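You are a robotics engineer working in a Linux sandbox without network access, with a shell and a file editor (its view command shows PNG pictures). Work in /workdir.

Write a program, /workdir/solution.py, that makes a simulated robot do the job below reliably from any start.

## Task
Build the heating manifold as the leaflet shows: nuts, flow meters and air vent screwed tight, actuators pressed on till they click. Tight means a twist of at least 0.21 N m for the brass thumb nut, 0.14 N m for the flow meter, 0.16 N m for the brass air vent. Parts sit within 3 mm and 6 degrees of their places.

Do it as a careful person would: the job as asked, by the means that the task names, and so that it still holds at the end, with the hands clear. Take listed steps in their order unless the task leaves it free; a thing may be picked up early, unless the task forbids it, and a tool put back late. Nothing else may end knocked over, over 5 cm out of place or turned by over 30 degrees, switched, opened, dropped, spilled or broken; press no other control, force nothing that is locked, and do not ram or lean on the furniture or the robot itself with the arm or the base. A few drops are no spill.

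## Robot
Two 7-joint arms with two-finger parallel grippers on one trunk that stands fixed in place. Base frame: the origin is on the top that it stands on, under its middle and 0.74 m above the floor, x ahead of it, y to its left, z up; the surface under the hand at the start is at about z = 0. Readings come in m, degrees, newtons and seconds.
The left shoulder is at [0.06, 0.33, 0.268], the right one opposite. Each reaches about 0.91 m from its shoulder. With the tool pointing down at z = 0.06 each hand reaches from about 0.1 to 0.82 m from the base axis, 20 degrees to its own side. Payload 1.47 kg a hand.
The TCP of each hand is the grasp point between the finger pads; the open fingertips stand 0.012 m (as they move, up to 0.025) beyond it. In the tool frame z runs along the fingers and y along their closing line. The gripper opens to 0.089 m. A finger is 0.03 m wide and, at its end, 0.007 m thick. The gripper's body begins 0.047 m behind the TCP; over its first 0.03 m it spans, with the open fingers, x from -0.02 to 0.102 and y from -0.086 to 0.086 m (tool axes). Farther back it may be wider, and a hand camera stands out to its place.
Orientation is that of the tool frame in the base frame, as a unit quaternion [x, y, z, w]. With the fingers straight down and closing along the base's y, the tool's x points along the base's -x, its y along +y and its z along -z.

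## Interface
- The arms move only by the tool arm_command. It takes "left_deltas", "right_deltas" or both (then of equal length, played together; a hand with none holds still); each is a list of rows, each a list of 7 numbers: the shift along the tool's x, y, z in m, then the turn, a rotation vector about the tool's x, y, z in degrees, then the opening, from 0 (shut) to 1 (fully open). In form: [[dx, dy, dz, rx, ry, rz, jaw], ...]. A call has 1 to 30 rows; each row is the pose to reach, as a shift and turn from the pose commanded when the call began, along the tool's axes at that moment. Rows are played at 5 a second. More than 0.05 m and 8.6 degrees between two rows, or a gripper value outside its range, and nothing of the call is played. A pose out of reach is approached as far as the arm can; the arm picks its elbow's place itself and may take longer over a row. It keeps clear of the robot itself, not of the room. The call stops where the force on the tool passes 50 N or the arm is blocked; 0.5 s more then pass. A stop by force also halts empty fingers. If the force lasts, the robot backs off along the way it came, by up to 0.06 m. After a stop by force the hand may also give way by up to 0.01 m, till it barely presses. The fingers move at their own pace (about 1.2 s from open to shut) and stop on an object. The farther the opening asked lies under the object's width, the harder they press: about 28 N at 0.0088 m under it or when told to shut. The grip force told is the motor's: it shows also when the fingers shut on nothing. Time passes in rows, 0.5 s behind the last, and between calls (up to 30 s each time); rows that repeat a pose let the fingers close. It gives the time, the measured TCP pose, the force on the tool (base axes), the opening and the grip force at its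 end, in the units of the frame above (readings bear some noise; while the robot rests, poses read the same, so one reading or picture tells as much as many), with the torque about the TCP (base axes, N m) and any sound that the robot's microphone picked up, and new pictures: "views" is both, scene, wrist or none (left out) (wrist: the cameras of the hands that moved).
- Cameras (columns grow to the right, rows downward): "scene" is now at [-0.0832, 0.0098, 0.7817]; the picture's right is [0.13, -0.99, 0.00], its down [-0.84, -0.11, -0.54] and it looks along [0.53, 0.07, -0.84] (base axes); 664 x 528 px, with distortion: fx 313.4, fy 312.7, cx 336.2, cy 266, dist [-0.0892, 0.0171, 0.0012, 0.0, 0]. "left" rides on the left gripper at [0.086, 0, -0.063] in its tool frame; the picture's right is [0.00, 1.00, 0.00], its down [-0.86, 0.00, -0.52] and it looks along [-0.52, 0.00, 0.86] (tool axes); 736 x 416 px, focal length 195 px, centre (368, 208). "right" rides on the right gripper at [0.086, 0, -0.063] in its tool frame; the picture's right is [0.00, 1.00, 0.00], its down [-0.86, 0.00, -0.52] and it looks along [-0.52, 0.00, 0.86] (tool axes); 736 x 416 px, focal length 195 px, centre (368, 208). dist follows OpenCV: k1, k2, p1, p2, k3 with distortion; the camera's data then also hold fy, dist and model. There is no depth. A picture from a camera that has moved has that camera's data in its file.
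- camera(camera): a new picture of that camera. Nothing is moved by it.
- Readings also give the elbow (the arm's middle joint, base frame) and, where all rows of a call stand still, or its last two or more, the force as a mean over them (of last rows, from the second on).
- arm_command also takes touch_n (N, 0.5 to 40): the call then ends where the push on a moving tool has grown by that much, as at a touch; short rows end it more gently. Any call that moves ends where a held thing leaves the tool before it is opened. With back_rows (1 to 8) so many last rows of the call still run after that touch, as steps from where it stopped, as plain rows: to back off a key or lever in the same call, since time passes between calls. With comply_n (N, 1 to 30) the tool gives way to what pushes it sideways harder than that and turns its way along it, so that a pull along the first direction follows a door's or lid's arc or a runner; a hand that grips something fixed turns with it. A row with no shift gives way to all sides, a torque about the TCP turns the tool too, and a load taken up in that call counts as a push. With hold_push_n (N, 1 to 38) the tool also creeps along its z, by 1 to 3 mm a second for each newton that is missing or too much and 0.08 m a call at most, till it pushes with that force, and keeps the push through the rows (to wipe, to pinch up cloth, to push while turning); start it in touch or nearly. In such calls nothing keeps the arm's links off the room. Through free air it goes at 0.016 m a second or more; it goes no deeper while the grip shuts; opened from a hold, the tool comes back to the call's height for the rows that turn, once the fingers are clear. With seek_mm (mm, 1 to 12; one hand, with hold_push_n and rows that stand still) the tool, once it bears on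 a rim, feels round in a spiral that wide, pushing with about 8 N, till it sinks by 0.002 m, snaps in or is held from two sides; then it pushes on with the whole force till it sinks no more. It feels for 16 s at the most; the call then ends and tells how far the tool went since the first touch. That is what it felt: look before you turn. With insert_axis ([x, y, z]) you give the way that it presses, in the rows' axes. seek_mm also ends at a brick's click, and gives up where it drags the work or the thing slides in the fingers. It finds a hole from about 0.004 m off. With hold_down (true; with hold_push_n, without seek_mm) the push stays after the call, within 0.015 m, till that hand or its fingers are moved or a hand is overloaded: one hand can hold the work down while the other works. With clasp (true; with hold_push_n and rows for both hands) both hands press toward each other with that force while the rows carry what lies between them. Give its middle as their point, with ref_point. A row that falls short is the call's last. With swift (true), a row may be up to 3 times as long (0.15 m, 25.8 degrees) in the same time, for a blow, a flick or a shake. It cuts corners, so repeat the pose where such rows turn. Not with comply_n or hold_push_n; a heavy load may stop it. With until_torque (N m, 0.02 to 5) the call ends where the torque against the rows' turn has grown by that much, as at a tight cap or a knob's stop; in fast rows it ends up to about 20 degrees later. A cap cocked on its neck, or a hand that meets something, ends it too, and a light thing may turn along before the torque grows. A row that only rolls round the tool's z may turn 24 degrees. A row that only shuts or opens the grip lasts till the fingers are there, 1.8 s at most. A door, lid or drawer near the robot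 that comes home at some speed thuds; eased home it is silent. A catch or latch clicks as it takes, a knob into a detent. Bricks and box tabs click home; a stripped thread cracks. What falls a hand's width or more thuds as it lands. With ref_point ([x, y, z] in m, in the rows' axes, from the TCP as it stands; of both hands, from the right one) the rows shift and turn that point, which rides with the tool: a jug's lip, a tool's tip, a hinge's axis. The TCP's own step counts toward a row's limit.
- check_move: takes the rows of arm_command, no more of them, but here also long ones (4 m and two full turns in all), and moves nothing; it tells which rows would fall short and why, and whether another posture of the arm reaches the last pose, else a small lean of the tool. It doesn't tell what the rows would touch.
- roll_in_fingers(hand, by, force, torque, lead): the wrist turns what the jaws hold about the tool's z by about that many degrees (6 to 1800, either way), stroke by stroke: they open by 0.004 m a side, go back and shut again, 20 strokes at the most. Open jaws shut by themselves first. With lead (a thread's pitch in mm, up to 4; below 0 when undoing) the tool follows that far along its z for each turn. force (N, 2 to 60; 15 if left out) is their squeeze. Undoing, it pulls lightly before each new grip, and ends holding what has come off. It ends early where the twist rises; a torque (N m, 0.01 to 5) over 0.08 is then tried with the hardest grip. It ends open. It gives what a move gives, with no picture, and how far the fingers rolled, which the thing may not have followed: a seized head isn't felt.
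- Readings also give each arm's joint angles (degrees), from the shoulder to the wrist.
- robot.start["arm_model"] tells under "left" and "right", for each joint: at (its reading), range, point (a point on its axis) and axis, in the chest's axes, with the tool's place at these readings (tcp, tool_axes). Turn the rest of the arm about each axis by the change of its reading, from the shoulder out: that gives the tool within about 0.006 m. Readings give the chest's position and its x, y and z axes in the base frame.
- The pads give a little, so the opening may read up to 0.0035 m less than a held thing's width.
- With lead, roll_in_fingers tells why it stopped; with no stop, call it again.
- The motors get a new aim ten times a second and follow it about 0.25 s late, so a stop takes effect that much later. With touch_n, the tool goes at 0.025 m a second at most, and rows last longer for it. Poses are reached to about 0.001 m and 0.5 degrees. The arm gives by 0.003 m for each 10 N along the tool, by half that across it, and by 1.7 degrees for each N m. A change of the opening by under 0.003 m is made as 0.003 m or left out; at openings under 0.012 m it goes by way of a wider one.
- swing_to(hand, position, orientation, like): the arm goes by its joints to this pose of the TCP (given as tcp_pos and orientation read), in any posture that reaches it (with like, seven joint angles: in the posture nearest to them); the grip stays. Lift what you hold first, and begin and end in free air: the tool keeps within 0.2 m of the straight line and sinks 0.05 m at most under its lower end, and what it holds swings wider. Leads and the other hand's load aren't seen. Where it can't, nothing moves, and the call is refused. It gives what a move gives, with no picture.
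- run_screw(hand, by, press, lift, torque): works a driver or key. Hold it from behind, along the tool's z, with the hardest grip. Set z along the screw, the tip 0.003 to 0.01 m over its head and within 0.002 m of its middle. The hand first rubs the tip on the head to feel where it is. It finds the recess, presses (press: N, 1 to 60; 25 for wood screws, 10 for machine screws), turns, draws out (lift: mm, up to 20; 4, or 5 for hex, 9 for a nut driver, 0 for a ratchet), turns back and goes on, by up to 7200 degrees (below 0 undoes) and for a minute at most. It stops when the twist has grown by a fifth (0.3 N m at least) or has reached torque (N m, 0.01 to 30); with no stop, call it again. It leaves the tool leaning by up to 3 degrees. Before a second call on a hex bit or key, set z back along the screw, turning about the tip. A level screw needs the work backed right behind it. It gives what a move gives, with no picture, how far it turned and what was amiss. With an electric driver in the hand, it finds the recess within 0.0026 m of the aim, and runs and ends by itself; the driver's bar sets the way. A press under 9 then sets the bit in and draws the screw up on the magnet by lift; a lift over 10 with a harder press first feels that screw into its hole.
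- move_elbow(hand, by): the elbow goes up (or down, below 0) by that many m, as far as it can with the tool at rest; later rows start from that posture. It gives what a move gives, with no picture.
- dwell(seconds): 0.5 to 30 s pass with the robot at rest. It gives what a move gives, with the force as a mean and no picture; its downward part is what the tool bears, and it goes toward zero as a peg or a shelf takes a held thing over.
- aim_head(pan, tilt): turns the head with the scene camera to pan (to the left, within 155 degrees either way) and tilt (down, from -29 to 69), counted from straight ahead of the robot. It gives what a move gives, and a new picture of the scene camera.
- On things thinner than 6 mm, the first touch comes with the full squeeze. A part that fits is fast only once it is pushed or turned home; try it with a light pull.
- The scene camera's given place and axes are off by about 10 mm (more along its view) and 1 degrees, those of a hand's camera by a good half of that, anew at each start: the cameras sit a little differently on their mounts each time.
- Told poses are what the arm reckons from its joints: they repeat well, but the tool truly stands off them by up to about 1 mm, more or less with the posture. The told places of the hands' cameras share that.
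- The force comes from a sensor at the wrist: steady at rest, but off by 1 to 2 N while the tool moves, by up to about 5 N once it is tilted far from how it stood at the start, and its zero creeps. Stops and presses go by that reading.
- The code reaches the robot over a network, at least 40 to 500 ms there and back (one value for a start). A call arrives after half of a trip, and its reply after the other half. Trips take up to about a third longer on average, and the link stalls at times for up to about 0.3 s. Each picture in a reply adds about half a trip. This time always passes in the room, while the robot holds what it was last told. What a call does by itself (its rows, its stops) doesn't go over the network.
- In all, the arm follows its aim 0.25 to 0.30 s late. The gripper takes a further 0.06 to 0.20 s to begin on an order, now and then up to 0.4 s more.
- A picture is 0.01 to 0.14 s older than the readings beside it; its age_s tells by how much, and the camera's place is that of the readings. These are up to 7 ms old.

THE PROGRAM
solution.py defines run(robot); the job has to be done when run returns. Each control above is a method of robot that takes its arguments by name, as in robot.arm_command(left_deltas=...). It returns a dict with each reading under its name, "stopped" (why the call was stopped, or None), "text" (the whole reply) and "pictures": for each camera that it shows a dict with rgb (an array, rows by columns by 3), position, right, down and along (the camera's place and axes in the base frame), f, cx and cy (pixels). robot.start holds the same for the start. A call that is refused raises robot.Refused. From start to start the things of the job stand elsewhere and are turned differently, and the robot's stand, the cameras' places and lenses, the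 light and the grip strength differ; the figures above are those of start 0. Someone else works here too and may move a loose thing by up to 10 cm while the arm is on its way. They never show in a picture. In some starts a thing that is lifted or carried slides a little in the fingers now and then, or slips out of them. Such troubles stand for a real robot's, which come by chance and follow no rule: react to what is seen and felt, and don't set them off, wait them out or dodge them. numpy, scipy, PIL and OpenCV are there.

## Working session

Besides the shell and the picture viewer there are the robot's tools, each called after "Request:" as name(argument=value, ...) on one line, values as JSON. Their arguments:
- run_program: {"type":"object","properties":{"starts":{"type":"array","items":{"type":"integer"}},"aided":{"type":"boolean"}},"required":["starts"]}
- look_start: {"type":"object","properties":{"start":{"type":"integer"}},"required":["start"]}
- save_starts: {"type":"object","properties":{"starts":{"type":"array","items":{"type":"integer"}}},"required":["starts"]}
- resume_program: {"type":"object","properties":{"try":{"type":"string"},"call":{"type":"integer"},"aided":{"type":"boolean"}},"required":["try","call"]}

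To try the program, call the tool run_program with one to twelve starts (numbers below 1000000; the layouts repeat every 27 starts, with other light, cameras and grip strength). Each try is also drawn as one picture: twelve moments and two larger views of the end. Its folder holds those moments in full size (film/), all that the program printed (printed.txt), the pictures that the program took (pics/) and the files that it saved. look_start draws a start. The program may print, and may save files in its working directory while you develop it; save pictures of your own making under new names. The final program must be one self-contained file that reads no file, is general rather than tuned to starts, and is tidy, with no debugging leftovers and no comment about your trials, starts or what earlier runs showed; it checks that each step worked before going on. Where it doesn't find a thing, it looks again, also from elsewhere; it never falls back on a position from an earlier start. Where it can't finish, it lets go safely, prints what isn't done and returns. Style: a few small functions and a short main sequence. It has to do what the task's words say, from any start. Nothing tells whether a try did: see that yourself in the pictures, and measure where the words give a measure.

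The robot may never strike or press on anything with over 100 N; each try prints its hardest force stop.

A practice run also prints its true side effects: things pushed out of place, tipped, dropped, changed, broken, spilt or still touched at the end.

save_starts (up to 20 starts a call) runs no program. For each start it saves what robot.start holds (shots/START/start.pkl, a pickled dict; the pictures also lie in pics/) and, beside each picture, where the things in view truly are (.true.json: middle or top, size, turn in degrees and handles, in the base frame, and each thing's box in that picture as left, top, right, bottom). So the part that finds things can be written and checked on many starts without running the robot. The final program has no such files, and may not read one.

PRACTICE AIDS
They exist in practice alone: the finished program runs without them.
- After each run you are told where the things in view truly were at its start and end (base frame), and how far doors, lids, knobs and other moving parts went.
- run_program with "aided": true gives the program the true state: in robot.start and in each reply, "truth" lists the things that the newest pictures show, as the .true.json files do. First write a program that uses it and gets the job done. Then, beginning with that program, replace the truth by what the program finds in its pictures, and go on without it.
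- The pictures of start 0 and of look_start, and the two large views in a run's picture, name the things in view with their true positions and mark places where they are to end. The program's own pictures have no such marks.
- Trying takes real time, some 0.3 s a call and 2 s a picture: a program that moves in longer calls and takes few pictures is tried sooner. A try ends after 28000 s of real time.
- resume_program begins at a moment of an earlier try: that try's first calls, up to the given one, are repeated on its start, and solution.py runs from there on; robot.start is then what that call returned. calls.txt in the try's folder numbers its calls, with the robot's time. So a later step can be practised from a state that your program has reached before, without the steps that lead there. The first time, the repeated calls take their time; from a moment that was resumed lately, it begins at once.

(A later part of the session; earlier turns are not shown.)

```bash
cd /workdir; cat dev/p0_head.py dev/p1_shapes.py
```

```text
"""Builds the heating manifold of the leaflet with two arms, guided by the hand cameras."""
import collections
import contextlib
import copy
import functools
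import heapq
import itertools

import cv2
import numpy as np
from scipy.spatial import cKDTree
from scipy.spatial.transform import Rotation

MM = 0.001
X, Y, Z = np.eye(3)
FULL_OPEN = 0.0888


class Trouble(Exception):
    """A step did not work out; whoever catches this looks again and tries anew."""


# ---------------------------------------------------------------- poses

def unit(v):
    return v / (np.linalg.norm(v, axis=-1, keepdims=True) + 1e-12)


def spin(axis, degrees):
    return cv2.Rodrigues(unit(np.asarray(axis, float)) * np.radians(degrees))[0]


def rotvec(R):
    return Rotation.from_matrix(R).as_rotvec()


def angle(a, b):
    return np.degrees(np.arccos(np.clip(unit(a) @ unit(b), -1, 1)))


def turn_onto(a, b):
    """The shortest turn that takes direction a to direction b."""
    axis = np.cross(a, b)
    if np.linalg.norm(axis) < 1e-9:
        axis = np.cross(a, X if abs(unit(a)[0]) < 0.9 else Y)
    return spin(axis, angle(a, b))


class Pose:
    def __init__(self, p=(0, 0, 0), R=np.eye(3)):
        self.p, self.R = np.array(p, float), np.array(R, float)

    def __matmul__(self, other):
        return Pose(self.p + self.R @ other.p, self.R @ other.R)

    def __call__(self, points):
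        return np.asarray(points) @ self.R.T + self.p

    def inv(self):
        return Pose(-self.R.T @ self.p, self.R.T)

    def local(self, points):
        return (np.asarray(points) - self.p) @ self.R

    def shifted(self, by):
        return Pose(self.p + by, self.R)

    def nudged(self, step):
        """Shifted by step[:3] and turned by the rotation vector step[3:], both in its own axes."""
        return self @ Pose(step[:3], cv2.Rodrigues(np.array(step[3:], float))[0])

    def back(self, by):
        return self.shifted(-by * self.axis)

    def step_to(self, other):
        return np.r_[self.local(other.p), rotvec(self.R.T @ other.R)]

    @property
    def axis(self):
        return self.R[:, 2]


def pointing_down(heading, lean=0.0):
    """Tool axes. At heading 0 the camera is on the robot's side; a lean above 0 lowers the camera."""
    return spin(Z, heading) @ spin(Y, -lean).T @ np.diag([-1.0, 1.0, -1.0])


# ---------------------------------------------------------------- shapes (given in mm, kept in m)

class Round:
    """A piece turned about an upright axis; `bore` hollows it and `taper` is its radius at the top."""

    def __init__(self, look, bottom, top, radius, taper=None, bore=0.0, x=0.0, y=0.0):
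        self.look, self.centre = look, np.array([x, y, 0]) * MM
        self.bottom, self.top, self.bore = bottom * MM, top * MM, bore * MM
        self.radii = np.array([radius, taper or radius]) * MM
        self.flat = top - bottom < 0.5

    def circle(self, radius, z, spacing):
        count = max(8, int(2 * np.pi * radius / spacing))
        a = np.arange(count) * 2 * np.pi / count
        out = np.stack([np.cos(a), np.sin(a), 0 * a], 1)
        return self.centre + out * radius + Z * z, out

    def creases(self, spacing):
        rims = [(self.radii[1], self.top)] + [(self.radii[0], self.bottom)] * (not self.flat)
        rims += [(self.bore, z) for _, z in rims if self.bore]
        return [(p, np.cross(Z, out)) for p, out in (self.circle(r, z, spacing) for r, z in rims)]

    def limbs(self, eye, spacing):
        if self.top - self.bottom < 4 * MM:
            return []
        count = max(2, int((self.top - self.bottom) / spacing))
        share = (np.arange(count)[:, None] + 0.5) / count
        dx, dy = (eye - self.centre)[:2]
        half = np.arccos(min(1.0, self.radii[0] / (np.hypot(dx, dy) + 1e-9)))
        found = []
        for a in np.arctan2(dy, dx) + np.array([half, -half]):
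            low, high = (np.array([r * np.cos(a), r * np.sin(a), z]) for r, z in zip(self.radii, (self.bottom, self.top)))
            found.append((self.centre + low + share * (high - low), np.tile(unit(high - low), (count, 1))))
        return found

    def skin(self, spacing):
        found = []
        count = int(np.ceil((self.top - self.bottom) / spacing)) * (not self.flat)
        for share in (np.arange(count) + 0.5) / max(count, 1):
            radius = self.radii @ [1 - share, share]
            p, out = self.circle(radius, self.bottom + share * (self.top - self.bottom), spacing)
            found.append((p, out, 2 * np.pi * radius * (self.top - self.bottom) / count / len(p)))
        for outer, z, way in [(self.radii[1], self.top, Z), (self.radii[0], self.bottom, -Z)][:2 - self.flat]:
            count = int(np.ceil((outer - self.bore) / spacing))
            for radius in self.bore + (np.arange(count) + 0.5) / count * (outer - self.bore):
                p, out = self.circle(radius, z, spacing)
                found.append((p, 0 * out + way, 2 * np.pi * radius * (outer - self.bore) / count / len(p)))
        return found

    def span(self, start, way, radius):
        s = start[:, :2] - self.centre[:2]
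        a, b = (way[:, :2] ** 2).sum(1) + 1e-18, (s * way[:, :2]).sum(1)
        root = np.sqrt(np.maximum(b * b - a * ((s * s).sum(1) - radius ** 2), 0))
        return (-b - root) / a, (-b + root) / a

    def cuts(self, start, way, slack):
        """Which of the segments from start to start + way pass through this piece."""
        if self.flat:
            return np.zeros(len(start), bool)
        enter, leave = self.span(start, way, self.radii.min() - slack)
        t = (np.array([[self.bottom + slack], [self.top - slack]]) - start[:, 2]) / (way[:, 2] + 1e-12)
        enter, leave = np.maximum(np.maximum(enter, t.min(0)), 0), np.minimum(np.minimum(leave, t.max(0)), 1)
        if not self.bore:
            return enter < leave
        inner = self.span(start, way, self.bore + slack)
        return (enter < leave) & ((enter < inner[0]) | (leave > inner[1]))

    def distance(self, points):
        out = np.linalg.norm((points - self.centre)[..., :2], axis=-1) - self.radii.max()
        over = np.abs(points[..., 2] - (self.top + self.bottom) / 2) - (self.top - self.bottom) / 2
        return np.hypot(np.maximum(out, 0), np.maximum(over, 0)) + np.minimum(np.maximum(out, over), 0)


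class Block:
    """A box; one without thickness is a printed patch. Only sharp ones are fitted by their edges."""

    def __init__(self, look, xs, ys, zs, sharp=True):
        self.look, self.sharp = look, sharp
        self.low, self.high = np.sort([xs, ys, zs], axis=1).T * MM
        self.size = self.high - self.low

    def grid(self, axes, spacing):
        """Points spread along the given axes, at both ends of the others."""
        ticks = []
        for k in range(3):
            count = max(1, int(round(self.size[k] / spacing)))
            spread = self.low[k] + (np.arange(count) + 0.5) / count * self.size[k]
            ticks.append(spread if k in axes else np.unique([self.low[k], self.high[k]]))
        return np.stack(np.meshgrid(*ticks), -1).reshape(-1, 3)

    def creases(self, spacing):
        lines = [(self.grid([k], spacing), k) for k in range(3) if self.size[k] > 2.5 * MM and self.sharp]
        return [(p, 0 * p + np.eye(3)[k]) for p, k in lines]

    def limbs(self, eye, spacing):
        return []

    def skin(self, spacing):
        found = []
        for k in range(3):
            across = [j for j in range(3) if j != k]
            if self.size[across].min() > 0:
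                p = self.grid(across, spacing)
                side = np.sign(p[:, [k]] - (self.low + self.high)[k] / 2) if self.size[k] else np.sign(p[:, [k]])
                found.append((p, side * np.eye(3)[k], self.size[across].prod() * (1 + bool(self.size[k])) / len(p)))
        return found

    def cuts(self, start, way, slack):
        if self.size.min() <= 2 * slack:
            return np.zeros(len(start), bool)
        t = (np.array([self.low + slack, self.high - slack])[:, None] - start) / (way + 1e-12)
        return np.maximum(t.min(0).max(1), 0) < np.minimum(t.max(0).min(1), 1)

    def distance(self, points):
        out = np.abs(points - (self.low + self.high) / 2) - self.size / 2
        return np.linalg.norm(np.maximum(out, 0), axis=-1) + np.minimum(out.max(-1), 0)


class Shape:
    """Pieces in one frame; a later piece covers the skin of an earlier one."""

    def __init__(self, *pieces, spacing=3.0):
        self.pieces, self.spacing = pieces, spacing * MM
        self.creases = [line for piece in pieces for line in piece.creases(self.spacing)]
        points, normals, areas, looks = [], [], [], []
        for k, piece in enumerate(pieces):
            for p, n, area in piece.skin(1.4 * self.spacing):
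                bare = np.ones(len(p), bool)
                for j, other in enumerate(pieces):
                    if j != k:
                        bare &= other.distance(p + n * 0.3 * MM * (j < k)) > 0.1 * MM * (j > k)
                points.append(p[bare])
                normals.append(n[bare])
                areas += [area] * bare.sum()
                looks += [piece.look] * bare.sum()
        self.points, self.normals = np.vstack(points), np.vstack(normals)
        self.areas, self.looks = np.array(areas), np.array(looks)
        self.corners = np.vstack([self.points] + [p for p, _ in self.creases])
        self.middle = (self.corners.min(0) + self.corners.max(0)) / 2
        self.reach = np.linalg.norm(self.corners - self.middle, axis=1).max()

    def hides(self, points, eye, slack=0.3 * MM):
        return np.any([piece.cuts(points, eye - points, slack) for piece in self.pieces if piece.look != "clear"], 0)

    def distance(self, points):
        return np.min([piece.distance(points) for piece in self.pieces], 0)

    def upper_side(self, pose):
        """The skin that shows from above in this pose: its points, their shares of it, and their looks."""
        shares = self.areas * (self.normals @ pose.R[2])
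        shown = (shares > 0.3 * self.areas) & ~self.hides(self.points, pose.local(Z))
        return pose(self.points[shown]), shares[shown] / shares[shown].sum(), self.looks[shown]

    def outline(self, eye):
        """Points and directions of the edges that show from the eye."""
        lines = self.creases + [line for piece in self.pieces for line in piece.limbs(eye, self.spacing)]
        points, tangents = (np.vstack(part) for part in zip(*lines))
        shown = ~self.hides(points, eye)
        return points[shown], tangents[shown]


def bar_shape(colour):
    """Along x lies the bar, with the thermometer well at +x; z points up from its axis."""
    pieces = [Block("steel", (-142, 142), (-16, 16), (-12, 12)), Block("steel", (-142, 142), (-12, 12), (-16, 16)),
              Block("steel", (-142, 142), (-14.3, 14.3), (-14.3, 14.3), sharp=False),
              Round("brass", 16, 37, 9, bore=4, x=WELL), Round("brass", 16, 19, 14, x=VENT_PORT)]
    pieces.append(Round("brass", 19, 28, 6.5, x=VENT_PORT) if colour == "red" else Round("brass", 19, 25, 9, x=VENT_PORT))
    for x in PORTS:
        pieces += [Round("brass", -38, -16, 10, x=x), Round("brass", 16, 19, 14, x=x)]
        pieces.append(Round("brass", 19, 31, 8, x=x) if colour == "red" else Round("brass", 19, 31, 12.5, x=x))
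    for s in (-1, 1):
        pieces += [Block("brass", (142 * s, 155 * s), (-14, 14), (-12, 12), sharp=False),
                   Block(colour, (-70, 70), (16 * s, 16 * s), (-6, 6)),
                   Block(colour, (105 * s, 109 * s), (-13, 13), (16.3, 16.3))]
        pieces += [Block(colour, (105 * s, 109 * s), (y, y), (-12, 12)) for y in (-16.3, 16.3)]
    return Shape(*pieces, spacing=5)


def base_shape():
    """The origin is the middle of the plate's top."""
    pieces = [Block("plate", (-85, 85), (-150, 150), (-6, 0))]
    for s, colour in ((1, "red"), (-1, "blue")):
        pieces += [Block(colour, (69 * s, 81 * s), (-70, 70), (0.2, 0.2)), Block(colour, (7 * s, 21 * s), (-25, 25), (0.2, 0.2)),
                   Block("steel", (-71, 71), (78 * s, 98 * s), (0, 31), sharp=False), Round("steel", 31, 90, 3, y=STUD * s)]
        pieces += [Block("steel", (x, x + 6), (78 * s, 98 * s), (31, 50), sharp=False) for x in (-67.5, -28.5, 22.5, 61.5)]
    return Shape(*pieces, spacing=5)


def thermometer_shape(colour):
    return Shape(Round("steel", 0, 21, 3.5), Round(colour, 21, 31, 18), Round("white", 31, 31, 15.2))


def fingertip(opening):
    """How far the fingertips stand beyond the TCP: they swing on 55 mm links."""
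    return np.sqrt(0.055 ** 2 - (opening / 2 - 0.009) ** 2) - 0.030


@functools.cache
def hand_shape(width, opening):
    """The hand with its camera, and the room that its fingers sweep between the two openings."""
    tip, inner, outer = fingertip(width) / MM, width / 2 / MM, opening / 2 / MM
    pieces = [Block("white", (-34, 34), (-54, 54), (-100, -47)), Round("white", -240, -100, 45)]
    for s in (-1, 1):
        pieces += [Block("black", (-half, half), (s * inner, s * (outer + thick)), (tip - far, tip - near))
                   for half, thick, near, far in ((15, 7, 0, 14), (15, 12, 14, 42), (16, 22, 42, 56), (12, 36, 56, 66), (12, 50, 66, 85))]
    return Shape(*pieces, Block("clear", (34, 102), (-30, 30), (-90, -47)), spacing=6)


def fixtures_shape():
    """What is fixed to the bench around the base: rests for the bars, pegs for the thermometers, and a label."""
    rests = [Block("wood", (x - 8, x + 8), (y - 28, y + 28), (-6, 20)) for x in (-88, 88) for y in (244, 334)]
    pegs = [Round("wood", -6, 20, 11, x=70, y=y) for y in (-292, -362)]
    return Shape(*rests, *pegs, Block("white", (265, 305), (-410, -245), (-7, -5)))


PORTS, WELL, VENT_PORT, STUD, BAR_OFFSET = (-50, 0, 50), 127, -127, 88, 45
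MAT_TOP, PLATE_TOP = 0.009, 0.015
SHAPES = {
    "base": base_shape(),
    "stripes": Shape(*(piece for piece in base_shape().pieces if piece.look in ("red", "blue"))),
    "fixtures": fixtures_shape(),
    "leaflet": Shape(Block("white", (0, 150), (-214, 214), (-10, 305)), spacing=8),
    "robot": Shape(Round("black", 0, 400, 32), Round("black", 0, 12, 55), *(Round("white", 0, top, radius, x=60, y=y)
                   for y in (-330, 330) for top, radius in ((12, 66), (330, 50))),
                   *(Block("white", (-40, 20), (y - 30, y + 30), (0, 70)) for y in (-330, 330)), spacing=8),
    "red bar": bar_shape("red"),
    "blue bar": bar_shape("blue"),
    "strap": Shape(Block("steel", (-66, 66), (-10, 10), (0, 10)), Block("steel", (-66, -62), (-10, 10), (-5, 0), False),
                   Block("steel", (62, 66), (-10, 10), (-5, 0), False), Round("black", 10, 10, 4)),
    "nut": Shape(Round("brass", 0, 5.5, 7), Round("brass", 5.5, 14, 14), Round("black", 14, 14, 2.5)),
    "meter": Shape(Round("brass", 0, 15, 12.5), Round("black", 15, 27, 9.5), Round("clear", 27, 62, 7)),
    "collar": Shape(Round("red", 0, 13, 15.3, bore=9.8)),
    "vent": Shape(Round("brass", 0, 14, 11.5), Round("brass", 14, 47, 15), Round("black", 47, 56, 4.2)),
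    "actuator": Shape(Round("grey", 0, 8.2, 17.8, bore=12.5), Round("white", 8.2, 31, 21), Round("grey", 7.5, 8.2, 12.5),
                      Round("grey", 31, 34.2, 21), Round("white", 34.2, 45.5, 21), Round("white", 45.5, 50, 21, 17), Round("blue", 50, 51, 9.2)),
    "red thermometer": thermometer_shape("red"),
    "blue thermometer": thermometer_shape("blue"),
}

PARTS = {"red bar": 1, "blue bar": 1, "strap": 2, "nut": 2, "meter": 3, "collar": 3, "vent": 1, "actuator": 3,
         "red thermometer": 1, "blue thermometer": 1}
BARS = ("red bar", "blue bar")
ROUND = set(PARTS) - {*BARS, "strap"}
RINGS = ("nut", "collar")

# The ways in which a thing can rest, each with the headings that look different.
UPRIGHT, UPSIDE_DOWN, AROUND, LEANING = (np.eye(3), [0]), (spin(Y, 180), [0]), range(0, 360, 20), 35
RESTS = {"base": [UPRIGHT], "strap": [(np.eye(3), range(0, 180, 6))],
         "nut": [UPRIGHT, (spin(Y, LEANING), AROUND[::2])], "collar": [UPRIGHT, (spin(Y, LEANING), AROUND[::2])],
         "meter": [UPRIGHT, (spin(Y, 97), AROUND)], "vent": [UPRIGHT, (spin(Y, 90), AROUND)],
         "actuator": [UPRIGHT, UPSIDE_DOWN, (spin(Y, 90), AROUND)]}
for colour in ("red", "blue"):
    RESTS[colour + " bar"] = [(spin(X, roll), range(0, 360, 5)) for roll in (0, 90, -90)]
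    RESTS[colour + " thermometer"] = [UPRIGHT, (spin(Y, 53), AROUND[::2]), UPSIDE_DOWN]

# Further ways in which a part may lie once it has gone astray. A strap on its back is not looked for: only touch tells it from an upright one.
ON_EDGE = (spin(Y, 90), AROUND[::2])
TUMBLED = {"nut": [UPSIDE_DOWN, ON_EDGE], "collar": [ON_EDGE],
           "red thermometer": [ON_EDGE], "blue thermometer": [ON_EDGE], "strap": [(spin(X, 90), range(0, 360, 6)), (spin(X, 180), [])]}
PROPPED = dict.fromkeys(BARS, [(spin(X, roll), range(0, 360, 5)) for roll in (45, 135, 180)])


# ---------------------------------------------------------------- the leaflet

Seat = collections.namedtuple("Seat", "kind support x y z turn", defaults=[0])
LEAFLET = [
    [Seat("red bar", "base", 45, 0, 46, -90), Seat("blue bar", "base", -45, 0, 46, -90)],
    [Seat("strap", "base", 0, y, 62.5) for y in (STUD, -STUD)],
    [Seat("nut", "base", 0, y, 72.5) for y in (STUD, -STUD)],
    [Seat("meter", "red bar", x, 0, 20) for x in PORTS],
    [Seat("collar", "red bar", x, 0, 34.5) for x in PORTS],
    [Seat("vent", "red bar", VENT_PORT, 0, 20)],
    [Seat("actuator", "blue bar", x, 0, 20) for x in PORTS],
    [Seat(colour + " thermometer", colour + " bar", WELL, 0, 18) for colour in ("red", "blue")],
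]

# How a part goes on: the heights (mm) over its final place at which it meets the rim of its seat and at which it
# rests once it has slid on; for a thread, the pitch (mm) and the twist (N m) that counts as tight.
Joint = collections.namedtuple("Joint", "rim rest pitch tight", defaults=[0, 0, 0])
JOINTS = {"red bar": Joint(20), "blue bar": Joint(20), "strap": Joint(25.5), "nut": Joint(15.5, 5.5, 1.0, 0.21),
          "meter": Joint(10, 5, 1.5, 0.14), "collar": Joint(48), "vent": Joint(10, 5, 1.5, 0.16), "actuator": Joint(10, 2),
          "red thermometer": Joint(19), "blue thermometer": Joint(19)}
```

```bash
cd /workdir; cat dev/p2_see.py
```

```text
# ---------------------------------------------------------------- pictures

CAMERA = Pose([0.086, 0, -0.063], np.array([[0, 1, 0], [-0.8557, 0, -0.5175], [-0.5175, 0, 0.8557]]).T)
MAT_TINT = np.array([-0.3, 0.21, 0.0])

# Each look is a mixture over log(red / green), log(green / blue) and log(brightness / that of the mat):
# share, three means, three spreads.
LOOKS = {
    "mat": [(0.8, -0.3, 0.21, 0.0, 0.06, 0.05, 0.2), (0.2, -0.25, 0.2, -0.5, 0.1, 0.08, 0.4)],
    "wood": [(0.8, 0.28, 0.47, 0.55, 0.05, 0.08, 0.25), (0.2, 0.28, 0.45, 0.0, 0.08, 0.12, 0.4)],
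    "red": [(1.0, 1.0, 0.1, -0.2, 0.35, 0.2, 0.5)],
    "blue": [(1.0, -0.5, -0.5, 0.1, 0.25, 0.2, 0.5)],
    "brass": [(0.85, 0.3, 0.9, 0.1, 0.15, 0.35, 0.7), (0.15, 0.05, 0.3, 1.1, 0.08, 0.2, 0.3)],
    "white": [(1.0, 0.07, 0.09, 0.9, 0.06, 0.07, 0.35)],
    "grey": [(1.0, 0.03, 0.03, 0.3, 0.07, 0.08, 0.6)],
    "steel": [(1.0, 0.03, 0.03, 0.4, 0.08, 0.1, 0.6)],
    "black": [(1.0, 0.05, 0.1, -0.7, 0.15, 0.15, 0.45)],
    "clear": [(1.0, 0.05, 0.1, -0.1, 0.2, 0.15, 0.45)],
    "plate": [(1.0, -0.04, -0.07, 0.1, 0.05, 0.05, 0.3)],
}
TINT_LOW, TINT_STEP, TINT_BINS = np.array([-1.2, -1.2, -2.0]), np.array([0.04, 0.04, 0.125]), (80, 80, 32)


def evidence_table():
    """For each tint and look: the log odds of that look against the bare bench. The last row says nothing."""
    tints = TINT_LOW + TINT_STEP * (np.indices(TINT_BINS).reshape(3, -1).T + 0.5)
    odds = {}
    for look, blobs in LOOKS.items():
        odds[look] = 0.004 + sum(share * np.exp(-0.5 * (((tints - blob[:3]) / blob[3:]) ** 2).sum(1)) / np.prod(blob[3:]) / 15.75
                                 for share, *blob in blobs)
    bench = 0.45 * (odds["mat"] + odds["wood"]) + 0.1 * np.mean(list(odds.values()), 0)
    table = np.clip(np.log(np.array(list(odds.values())) / bench), -2.5, 2.0).T
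    return np.vstack([table, np.zeros(len(LOOKS))]).astype(np.float32)


EVIDENCE = evidence_table()


def sample(image, uv):
    flat = np.ascontiguousarray(uv.reshape(-1, 2), np.float32)
    count = len(flat)
    flat = np.resize(flat, (count // 1024 + 1, 1024, 2))
    values = cv2.remap(image, flat, None, cv2.INTER_LINEAR, borderMode=cv2.BORDER_REPLICATE)
    return values.reshape(-1, *image.shape[2:])[:count].reshape(*uv.shape[:-1], *image.shape[2:])


def balanced_tints(rgb):
    """Each pixel's tint, with the colour cast and the exposure taken from the mat."""
    logs = np.log(cv2.GaussianBlur(rgb.astype(np.float32), (0, 0), 0.7) + 4)
    tints = logs @ np.array([[1, 0, 1 / 3], [-1, 1, 1 / 3], [0, -1, 1 / 3]], np.float32)
    mat = tints[(np.abs(tints[..., :2] - MAT_TINT[:2]) < 0.15).all(-1)]
    return tints - (np.median(mat, axis=0) - MAT_TINT if len(mat) > 3000 else [0, 0, 4.25])


class Thing:
    def __init__(self, kind, pose, shape=None):
        self.kind, self.shape, self.pose = kind, shape or SHAPES[kind], pose
        self.mounted = False

    @property
    def middle(self):
        return self.pose(self.shape.middle)

    @property
    def corners(self):
        return self.pose(self.shape.corners)

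    def distance(self, points):
        return self.shape.distance(self.pose.local(points))

    def at(self, pose):
        return Thing(self.kind, pose, self.shape)

    def moved(self, turn=np.eye(3), shift=0.0):
        """The thing turned about its middle and shifted."""
        return self.at(Pose(self.middle + shift + turn @ (self.pose.p - self.middle), turn @ self.pose.R))

    def hides(self, points, eye, slack=0.3 * MM):
        points, eye = self.pose.local(points), self.pose.local(eye)
        near = np.linalg.norm(np.cross(self.shape.middle - eye, unit(points - eye)), axis=1) < self.shape.reach + 3 * MM
        if near.any():
            near[near] = self.shape.hides(points[near], eye, slack)
        return near


def edge_field(tones):
    """For each pixel, how clearly an edge peaks there, as a vector at twice the angle of its normal (length to 127)."""
    gx, gy = (cv2.Sobel(tones, -1, k, 1 - k, scale=0.25) for k in (1, 0))
    xx, yy, xy = (cv2.GaussianBlur(product.sum(-1), (0, 0), 0.6) for product in (gx * gx, gy * gy, gx * gy))
    peak = cv2.dilate(xx + yy, np.ones((3, 3))) + 0.06 ** 2
    return (127 * np.stack([xx - yy, 2 * xy], -1) / peak[..., None]).astype(np.int8)


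class Picture:
    """A hand camera's picture; `mount` is how the camera truly sits, from where it is told to be."""

    def __init__(self, data, opening, mount):
        axes = np.array([data["right"], data["down"], data["along"]]).T
        self.told = Pose(data["position"], Rotation.from_matrix(axes).as_matrix())
        self.tool, self.camera = self.told @ CAMERA.inv(), self.told @ mount
        self.focal, self.centre = data["f"], np.array([data["cx"], data["cy"]]) - 0.5
        self.rgb, self.size = data["rgb"], np.array(data["rgb"].shape[1::-1])
        self.field = edge_field(self.tones(self.rgb))
        bins = ((balanced_tints(self.rgb) - TINT_LOW) / TINT_STEP).astype(int)
        self.tints = np.ravel_multi_index(np.moveaxis(bins, -1, 0), TINT_BINS, mode="clip").astype(np.int32)
        self.hand = Thing("hand", self.tool, hand_shape(round(opening, 3), round(opening, 3)))
        self.background = np.zeros(self.tints.shape, np.float32)

    @staticmethod
    def tones(rgb):
        """Colours on a scale where a change of hue counts for more than one of brightness."""
        logs = np.log(rgb.astype(np.float32) + 25)
        return logs - 0.72 * logs.mean(-1, keepdims=True)

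    def project(self, points, camera=None):
        q = (camera or self.camera).local(points)
        return self.centre + self.focal * q[..., :2] / np.maximum(q[..., 2:], 1e-3)

    def rays(self, uv):
        q = (np.asarray(uv) - self.centre) / self.focal
        return unit(np.concatenate([q, np.ones_like(q[..., :1])], -1) @ self.camera.R.T)

    def shows(self, points, others=()):
        """Which points are in the picture and behind neither the hand nor one of the other things."""
        uv = self.project(points)
        shown = ((uv > 3) & (uv < self.size - 4)).all(-1)
        low = shown & (uv[:, 1] > 215)
        if low.any():
            shown[low] = ~self.hand.hides(points[low], self.camera.p, -MM)
        for other in others:
            shown &= ~other.hides(points, self.camera.p)
        return shown

    def unexplained(self, known):
        """The tints, blanked where the hand or a known thing is seen."""
        uv = np.stack(np.meshgrid(*(np.arange(1.5, side, 4) for side in self.size)), -1)
        shown = self.shows(self.camera.p + self.rays(uv.reshape(-1, 2)), known).reshape(uv.shape[:2])
        return np.where(shown.repeat(4, 0).repeat(4, 1)[:self.size[1], :self.size[0]], self.tints, -1)

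    def explain(self, things):
        """Notes how well each pixel agrees with these things, as that much of its colour speaks for nothing that lies on them."""
        masks = {look: np.zeros(self.tints.shape, np.uint8) for look in LOOKS}
        for thing in things:
            points = thing.pose(thing.shape.points)
            shown = self.shows(points, things)
            radii = 1.2 * thing.shape.spacing * self.focal / self.camera.local(points[shown])[:, 2] + 1
            for uv, radius, look in zip(self.project(points[shown]), radii, thing.shape.looks[shown]):
                cv2.circle(masks[look], np.rint(uv).astype(int).tolist(), int(radius), 1, -1)
        self.background = np.maximum(0, (EVIDENCE[self.tints] * np.stack(list(masks.values()), -1)).max(-1))

    def lookup(self, image, points):
        u, v = np.moveaxis(np.clip(np.rint(self.project(points)), 0, self.size - 1).astype(int), -1, 0)
        return image[v, u]

    def outline(self, thing, others=()):
        """The thing's edges that show: their points in its frame, and their places and normals in the picture."""
        points, tangents = thing.shape.outline(thing.pose.local(self.camera.p))
        uv = self.project(thing.pose(points))
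        along = self.project(thing.pose(points + tangents * MM)) - uv
        length = np.linalg.norm(along, axis=1) * self.camera.local(thing.pose(points))[:, 2] / self.focal
        keep = self.shows(thing.pose(points), others) & (length > 0.3 * MM)
        return points[keep], uv[keep], unit(along[keep][:, ::-1] * [1, -1])

    def edges_near(self, uv, normals, span):
        """For each place, how far along its normal the best edge lies, and how clear that edge is (0 to 1)."""
        steps = np.arange(-span - 1, span + 1.01, 0.5)
        lines = uv[:, None] + steps[:, None] * normals[:, None]
        sideways = normals[:, None, ::-1] * [1, -1]
        profile = self.tones(np.mean([sample(self.rgb, lines + k * sideways) for k in (-1, 0, 1)], 0))
        slope = np.linalg.norm(profile[:, 2:] - profile[:, :-2], axis=-1)
        before, here, after = slope[:, :-2], slope[:, 1:-1], slope[:, 2:]
        merit = (here >= before) * (here > after) * here / (here + 0.06) * np.exp(-(steps[2:-2] / span) ** 2)
        rows, best = np.arange(len(uv)), merit.argmax(1)
        a, b, c = before[rows, best], here[rows, best], after[rows, best]
        offset = steps[2:-2][best] + 0.25 * np.clip((a - c) / (a - 2 * b + c - 1e-9), -1, 1)
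        return offset, (merit.max(1, initial=0) > 0) * b * b / (b * b + 0.04 ** 2)

    def edge_match(self, thing, others, span):
        """The thing's edge points, with the places, normals and clearness of the nearest edges in the picture."""
        points, uv, normals = self.outline(thing, others)
        offset, weight = self.edges_near(uv, normals, span)
        return points, uv + normals * offset[:, None], normals, weight

    def misses(self, match, pose, camera=None):
        points, uv, normals, _ = match
        return ((self.project(pose(points), camera) - uv) * normals).sum(1)

    def agreement(self, thing, others, turns, shifts):
        """For each turn about its middle and shift of the thing: colour evidence, pixels covered, edge evidence, edge length."""
        shape, eye, middle = thing.shape, thing.pose.local(self.camera.p), thing.middle
        moved = lambda points: (points - middle) @ turns.transpose(0, 2, 1) + (middle + shifts)[:, None]
        way = eye - shape.points
        pixels = shape.areas * (unit(way) * shape.normals).sum(1) * self.focal ** 2 / (way * way).sum(1)
        shown = pixels > 0
        shown[shown] = ~shape.hides(shape.points[shown], eye)
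        points = thing.pose(shape.points[shown])
        pixels = pixels[shown] * self.shows(points, others)
        own = self.shows(points + 0.1 * unit(points - self.camera.p), [other for other in others if other.kind in PARTS and not other.mounted])
        colours = EVIDENCE[self.lookup(self.tints, moved(points)), [list(LOOKS).index(look) for look in shape.looks[shown]]]
        colours = np.maximum(colours - self.lookup(self.background, moved(points)), -2.5)
        points, _, normals = self.outline(thing, others)
        nx, ny = normals.T
        edges = (self.lookup(self.field, moved(thing.pose(points))) * np.c_[nx * nx - ny * ny, 2 * nx * ny]).sum((1, 2)) / 127
        spacing = shape.spacing * self.focal / np.linalg.norm(eye - shape.middle)
        return np.array(np.broadcast_arrays(np.where(own, colours, np.minimum(colours, 0)) @ pixels, pixels.sum(), edges * spacing, len(points) * spacing))


# ---------------------------------------------------------------- fitting shapes to pictures

def robust_step(misses, weights, x, leeway, span):
    """One Gauss-Newton step on the misses (pixels); `leeway` is how far each parameter may plausibly be from 0."""
    now = misses(x)
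    J = np.stack([(misses(x + step) - now) / 1e-5 for step in np.eye(len(x)) * 1e-5], 1)
    stiffness, step = np.diag(2.0 / np.asarray(leeway, float) ** 2), 0 * x
    for scale in (0.6 * span, 0.3 * span, 0.3 * span, 0.25 * span):
        w = weights / (1 + ((now + J @ step) / scale) ** 2) ** 2
        step = np.linalg.solve(J.T @ (J * w[:, None]) + stiffness, -J.T @ (w * now) - stiffness @ x)
    return x + step


def align(things, pictures, others, pivot, leeway, spans, focus=np.inf):
    """The motion about the pivot that lays the things' edges on those of the pictures; edges within the focus count most."""
    x = np.zeros(6)
    motion = lambda y: pivot.nudged(y) @ pivot.inv()
    for span in spans:
        moved = [thing.at(motion(x) @ thing.pose) for thing in things]
        matches = [(picture, thing, picture.edge_match(now, [*others, *(other for other in moved if other is not now)], span))
                   for picture in pictures for thing, now in zip(things, moved)]
        misses = lambda y: np.concatenate([picture.misses(match, motion(y) @ thing.pose) for picture, thing, match in matches])
        weights = [match[-1] / (1 + (np.linalg.norm(thing.pose(match[0]) - pivot.p, axis=1) / focus) ** 2) for _, thing, match in matches]
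        x = robust_step(misses, np.concatenate(weights), x, leeway, span)
    return motion(x)


def fit(thing, pictures, others=(), leeway=(0.008, 0.008, 0.004, 0.3, 0.3, 0.3), spans=(4, 3, 3, 2, 2), axes=np.eye(3)):
    """The thing, shifted along and turned about the given axes till its edges lie on those of the pictures."""
    return thing.at(align([thing], pictures, others, Pose(thing.middle, axes), leeway, spans) @ thing.pose)


def likeness(thing, pictures, others=(), turns=np.eye(3)[None], shifts=np.zeros((1, 3))):
    """How well the colours (-2.5 to 2) and the edges (-1 to 1) of the pictures agree with the thing."""
    colours, pixels, edges, length = sum(picture.agreement(thing, others, turns, shifts) for picture in pictures)
    return colours / (pixels + 30), edges / (length + 15)


def settle(thing, pictures, others, spread, axes=np.eye(3), shares=(1.0, 0.8, 0.55, 0.35)):
    """The thing, moved to the best pose nearby by trying many at a time in a narrowing spread."""
    dice = np.random.default_rng(0)
    for share in shares:
        steps = dice.normal(size=(150, 6)) * spread * share
        steps = np.c_[steps[:, :3] @ axes.T, steps[:, 3:] @ axes.T]
        colours, edges = likeness(thing, pictures, others, Rotation.from_rotvec(steps[:, 3:]).as_matrix(), steps[:, :3])
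        step = steps[np.argsort(colours + 2 * edges)[-4:]].mean(0)
        thing = thing.moved(Rotation.from_rotvec(step[3:]).as_matrix(), step[:3])
    return thing


def joint_likeness(things, pictures, others, motions):
    """How well the pictures agree with several things that have made each of these motions together."""
    turns, total = np.array([motion.R for motion in motions]), 0
    for thing, picture in itertools.product(things, pictures):
        shifts = np.array([motion(thing.middle) for motion in motions]) - thing.middle
        total = total + picture.agreement(thing, [*others, *(other for other in things if other is not thing)], turns, shifts)
    colours, pixels, edges, length = total
    return colours / (pixels + 30) + 2 * edges / (length + 15)


def displacement(things, pictures, others, pivot):
    """The level motion that the things have made together; a long one has to fit clearly better than a short one."""
    ticks, leeway = np.arange(-9, 10, 1.5) * MM, (0.004, 0.004, 1e-5, 1e-5, 1e-5, 0.015)
    motions = [Pose(pivot.p + (x, y, 0), spin(Z, turn)) @ pivot.inv() for x in ticks for y in ticks for turn in range(-2, 3)]
    short, long = (align([thing.at(start @ thing.pose) for thing in things], pictures, others, pivot, leeway, (6, 4, 3, 2, 2), 0.07) @ start
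                   for start in (Pose(), motions[joint_likeness(things, pictures, others, motions).argmax()]))
    return long if np.diff(joint_likeness(things, pictures, others, [short, long])) > 0.08 else short


def best_views(thing, pictures, others=(), count=3):
    points = thing.pose(thing.shape.points[::len(thing.shape.points) // 20])
    worth = [picture.shows(points, others).mean() / max(np.linalg.norm(picture.camera.p - thing.middle), 1.3 * thing.shape.reach) ** 3
             for picture in pictures]
    return [pictures[k] for k in np.argsort(worth)[::-1][:count] if worth[k] > 0.15 * max(worth) or worth[k] == max(worth)]


def rough_base(picture):
    """Where the base seems to stand in one picture, whose camera may sit well off its told place."""
    guesses = Survey([picture], [], (0.15, -0.35), (0.68, 0.35), lambda grid: [(MAT_TOP, True)]).candidates("base", RESTS["base"], 1)
    if not guesses:
        raise Trouble("the base is not in view")
    shifts = np.stack(np.meshgrid(*[np.arange(-30, 31, 5) * MM] * 3), -1).reshape(-1, 3)
    stripes = Thing("stripes", guesses[0].pose)
    best = np.argsort(likeness(stripes, [picture], [], np.eye(3)[None], shifts)[0])[-3:]
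    fits = [fit(settle(guesses[0].moved(shift=shift), [picture], [], [0.003] * 3 + [0.008] * 3), [picture],
                leeway=[0.02] * 3 + [0.03] * 3, spans=(4, 3, 2, 2)) for shift in shifts[best]]
    return max(fits, key=lambda base: likeness(base, [picture])[1][0])


def calibrate(pictures):
    """The camera's mount and the base's pose, from pictures of the base taken from several sides."""
    alone = [rough_base(picture) for picture in pictures]
    matches = [(picture, picture.edge_match(base, [], 2)) for picture, base in zip(pictures, alone)]
    base = Pose([*np.mean([thing.pose.p for thing in alone], 0)[:2], PLATE_TOP])
    misses = lambda y: np.concatenate([picture.misses(match, base.nudged(y[6:]), picture.told.nudged(y[:6])) for picture, match in matches])
    weights, x = np.concatenate([match[-1] for _, match in matches]), np.zeros(12)
    for span in (40, 10, 3, 2, 2):
        x = robust_step(misses, weights, x, [0.006] * 3 + [0.01] * 3 + [0.03, 0.03, 1e-4, 1e-4, 1e-4, 0.02], span)
    return Pose().nudged(x[:6]), base.nudged(x[6:]), np.median(np.abs(misses(x)))


# ---------------------------------------------------------------- finding things

class Survey:
    """The colour evidence of several pictures, gathered on level grids over a patch of the bench.

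    `floors` gives, for the grid, the heights on which things may rest, each with the cells where that is so.
    """
    LEVEL = 6 * MM

    def __init__(self, pictures, known, low, high, floors, cell=3 * MM):
        self.cell = cell
        self.views = [(picture, picture.unexplained(known)) for picture in pictures]
        self.grid = np.stack(np.meshgrid(*(np.arange(a, b, self.cell) for a, b in zip(low, high)), 0.0, indexing="ij"), -1)[:, :, 0]
        self.floors, self.levels = floors(self.grid), {}

    def level(self, k):
        if k not in self.levels:
            points = self.grid + Z * k * self.LEVEL
            total, weights = np.zeros((*points.shape[:2], len(LOOKS)), np.float32), 1.0
            for picture, tints in self.views:
                seen, way = picture.lookup(tints, points), picture.camera.p - points
                weight = ((seen >= 0) * way[..., 2] ** 2 / (way * way).sum(-1) ** 2.5).astype(np.float32)[..., None]
                evidence = np.maximum(EVIDENCE[seen] - picture.lookup(picture.background, points)[..., None], -2.5)
                total, weights = total + weight * evidence, weights + weight
            self.levels[k] = np.ascontiguousarray(np.moveaxis(total / weights, -1, 0))
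        return self.levels[k]

    def scores(self, shape, pose):
        """For each cell, the evidence for the shape's upper side, less that for more of the same around it."""
        points, shares, looks = shape.upper_side(pose)
        around = np.vstack([points[::3] + (5 * MM + 1.4 * shape.spacing) * way for way in (X, Y, -X, -Y)])
        bare = shape.distance(pose.local(around)) > 5.5 * MM
        looks = np.array([list(LOOKS).index(look) for look in looks])
        points, looks = np.vstack([points, around[bare]]), np.r_[looks, np.tile(looks[::3], 4)[bare]]
        shares = np.r_[shares, np.full(bare.sum(), -0.6 / max(bare.sum(), 1))]
        cells, which = np.unique(np.c_[np.rint(points / [self.cell, self.cell, self.LEVEL]).astype(int), looks], axis=0, return_inverse=True)
        rows, columns = self.grid.shape[:2]
        total = np.zeros((rows, columns), np.float32)
        for (i, j, k, look), share in zip(cells, np.bincount(which.ravel(), shares).astype(np.float32)):
            if abs(i) < rows and abs(j) < columns:
                total[max(-i, 0):rows - max(i, 0), max(-j, 0):columns - max(j, 0)] += \
                    share * self.level(k)[look, max(i, 0):rows + min(i, 0), max(j, 0):columns + min(j, 0)]
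        return total

    def candidates(self, kind, rests, count):
        """The likeliest places of a thing of this kind, in each of the given ways to rest."""
        shape, found = SHAPES[kind], []
        for rest, headings in rests:
            best, choice, poses = np.full(self.grid.shape[:2], -9.0), np.zeros(self.grid.shape[:2], int), {}
            for n, (heading, (z, cells)) in enumerate(itertools.product(headings, self.floors)):
                R = spin(Z, heading) @ rest
                poses[n] = Pose(Z * (z - (shape.corners @ R[2]).min()) - R @ shape.middle * [1, 1, 0], R)
                scores = np.where(cells, self.scores(shape, poses[n]), -9.0)
                choice[scores > best], best = n, np.maximum(best, scores)
            peaks = np.argwhere((best == cv2.dilate(best, np.ones((5, 5)))) & (best > 0.5))
            for i, j in sorted(peaks, key=lambda cell: -best[tuple(cell)])[:count]:
                found.append((best[i, j], Thing(kind, poses[choice[i, j]].shifted(self.grid[i, j]))))
        return [thing for _, thing in sorted(found, key=lambda item: -item[0])]


def merit(thing, pictures, others):
    colour, edges = likeness(thing, pictures, others)
    limits = [] if thing.kind in BARS else [11 * edges[0] - 2.2, 6 * colour[0] - 1.5]
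    return min([colour[0] + 3 * edges[0] - 1.2 - 0.5 * (thing.kind in BARS)] + limits) * thing.shape.areas.sum() ** 0.5


def lowered(thing, ground):
    corners = thing.corners
    return thing.moved(shift=Z * (ground(corners) - corners[:, 2]).max())


def at_rest(thing, ground):
    """The thing laid down in the nearest of the ways it can rest on level ground."""
    up = thing.pose.R[2]
    facing = spin(Z, np.degrees(np.arctan2(up[1], -up[0])) * -(thing.kind in ROUND))
    rests = [facing @ rest[2] for rest, _ in RESTS[thing.kind] + TUMBLED.get(thing.kind, []) if abs(angle(rest[2], Z) - LEANING) > 1]
    return lowered(thing.moved(turn_onto(thing.pose.R @ max(rests, key=up.dot), Z)), ground)


def identified(bar, pictures, known, doubt=0.03):
    """The bar with the colour, the direction and the side up that the pictures bear out best; in doubt it stays as it is."""
    options = [Thing(kind, bar.pose @ Pose(R=spin(Z, turn) @ spin(X, roll))) for kind in BARS for turn in (0, 180) for roll in (0, 180)]
    return max([bar, *options], key=lambda option: np.ravel(likeness(option, pictures, known)) @ [1, 2] + doubt * (option is bar))


def squared(bar, pictures, known):
    """The bar without a slight roll, which glare on its chamfers can feign."""
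    roll = np.degrees(np.arctan2(*bar.pose.R[2, 1:]))
    if abs(roll) > 10:
        return bar
    return fit(bar.at(bar.pose @ Pose(R=spin(X, -roll))), pictures, known, (0.008, 0.008, 0.004, 0.003, 0.1, 0.1), (3, 2, 2), bar.pose.R)


def polished(guess, views, known, ground):
    """The guess fitted to the views. A thing that lies may be turned another way; one that has nothing to lean on rests level."""
    judge = lambda thing: merit(thing, views, known)
    spread, axes, starts = np.r_[0.003, 0.003, 0.002, np.array([0.005, 0.005, 0.007]) / guess.shape.reach], np.eye(3), [guess]
    if guess.kind not in ROUND:
        spread, axes = np.array([0.003, 0.003, 0.002, 0.03, 0.025, 0.035]), guess.pose.R
        starts += [guess.moved(spin(axes[:, 0], roll)) for roll in (-22, -11, 11, 22) if guess.kind in BARS]
    elif abs(guess.pose.axis[2]) < 0.5:
        turns = range(0, 360, 45) if guess.kind in ("actuator", "vent") else (0, 180)
        starts = [settle(guess.moved(spin(Z, turn)), views[:2], known, spread * [1, 1, 0.5, 0.3, 0.3, 1], shares=(1.0, 0.7)) for turn in turns]
        starts = sorted(starts, key=judge)[-2:]
    elif guess.kind == "actuator":
        starts.append(guess.moved(spin(X, 180)))
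    free = max((fit(settle(start, views, known, spread, axes), views, known, spans=(3, 2, 2)) for start in starts), key=judge)
    if guess.kind in BARS:
        free = squared(fit(identified(free, views, known), views, known, spans=(3, 2, 2)), views, known)
    level, propped = at_rest(free, ground), any(other.distance(free.corners).min() < 3 * MM for other in known)
    level = level.moved(shift=Z * propped * max(0.0, free.middle[2] - level.middle[2]))
    level = fit(level, views, known, (0.008, 0.008, 0.003 if propped else 0.0005, 0.003, 0.003, 0.3), (3, 2, 2))
    doubt = 0.08 if propped or np.ptp(ground(free.corners)) else 0.3
    return level if judge(level) > judge(free) - doubt * abs(judge(free)) else free


def find(wanted, survey, pictures, known, ground, astray):
    """The best explanation of the survey's pictures by at most so many things of each kind."""
    trials, found = [], []
    for kind, count in wanted.items():
        for guess in survey.candidates(kind, RESTS[kind] + {**TUMBLED, **PROPPED}.get(kind, []) * (kind in astray), count + 1):
            near = [other for other in known if other.distance(guess.middle) < guess.shape.reach + 0.12]
            views = best_views(guess, pictures, near)
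            if likeness(guess, views, near)[0][0] > -0.2:
                thing = polished(guess, views, near, ground)
                thing = identified(thing, pictures, known, doubt=0) if kind in BARS else thing
                trials += [(merit(thing, views, known), thing, views)] * int(ground(thing.middle) >= 0)
    while trials:
        trials.sort(key=lambda trial: trial[0])
        before, thing, views = trials.pop()
        if before < 0:
            break
        if np.mean(np.min([other.distance(thing.corners) for other in known + found], 0) < -MM) > 0.15:
            continue
        now = merit(thing, views, known + found)
        if now < before - 1e-3:
            trials.append((now, thing, views))
        elif sum(other.kind == thing.kind for other in found) < wanted.get(thing.kind, 0):
            found.append(thing)
    return found
```

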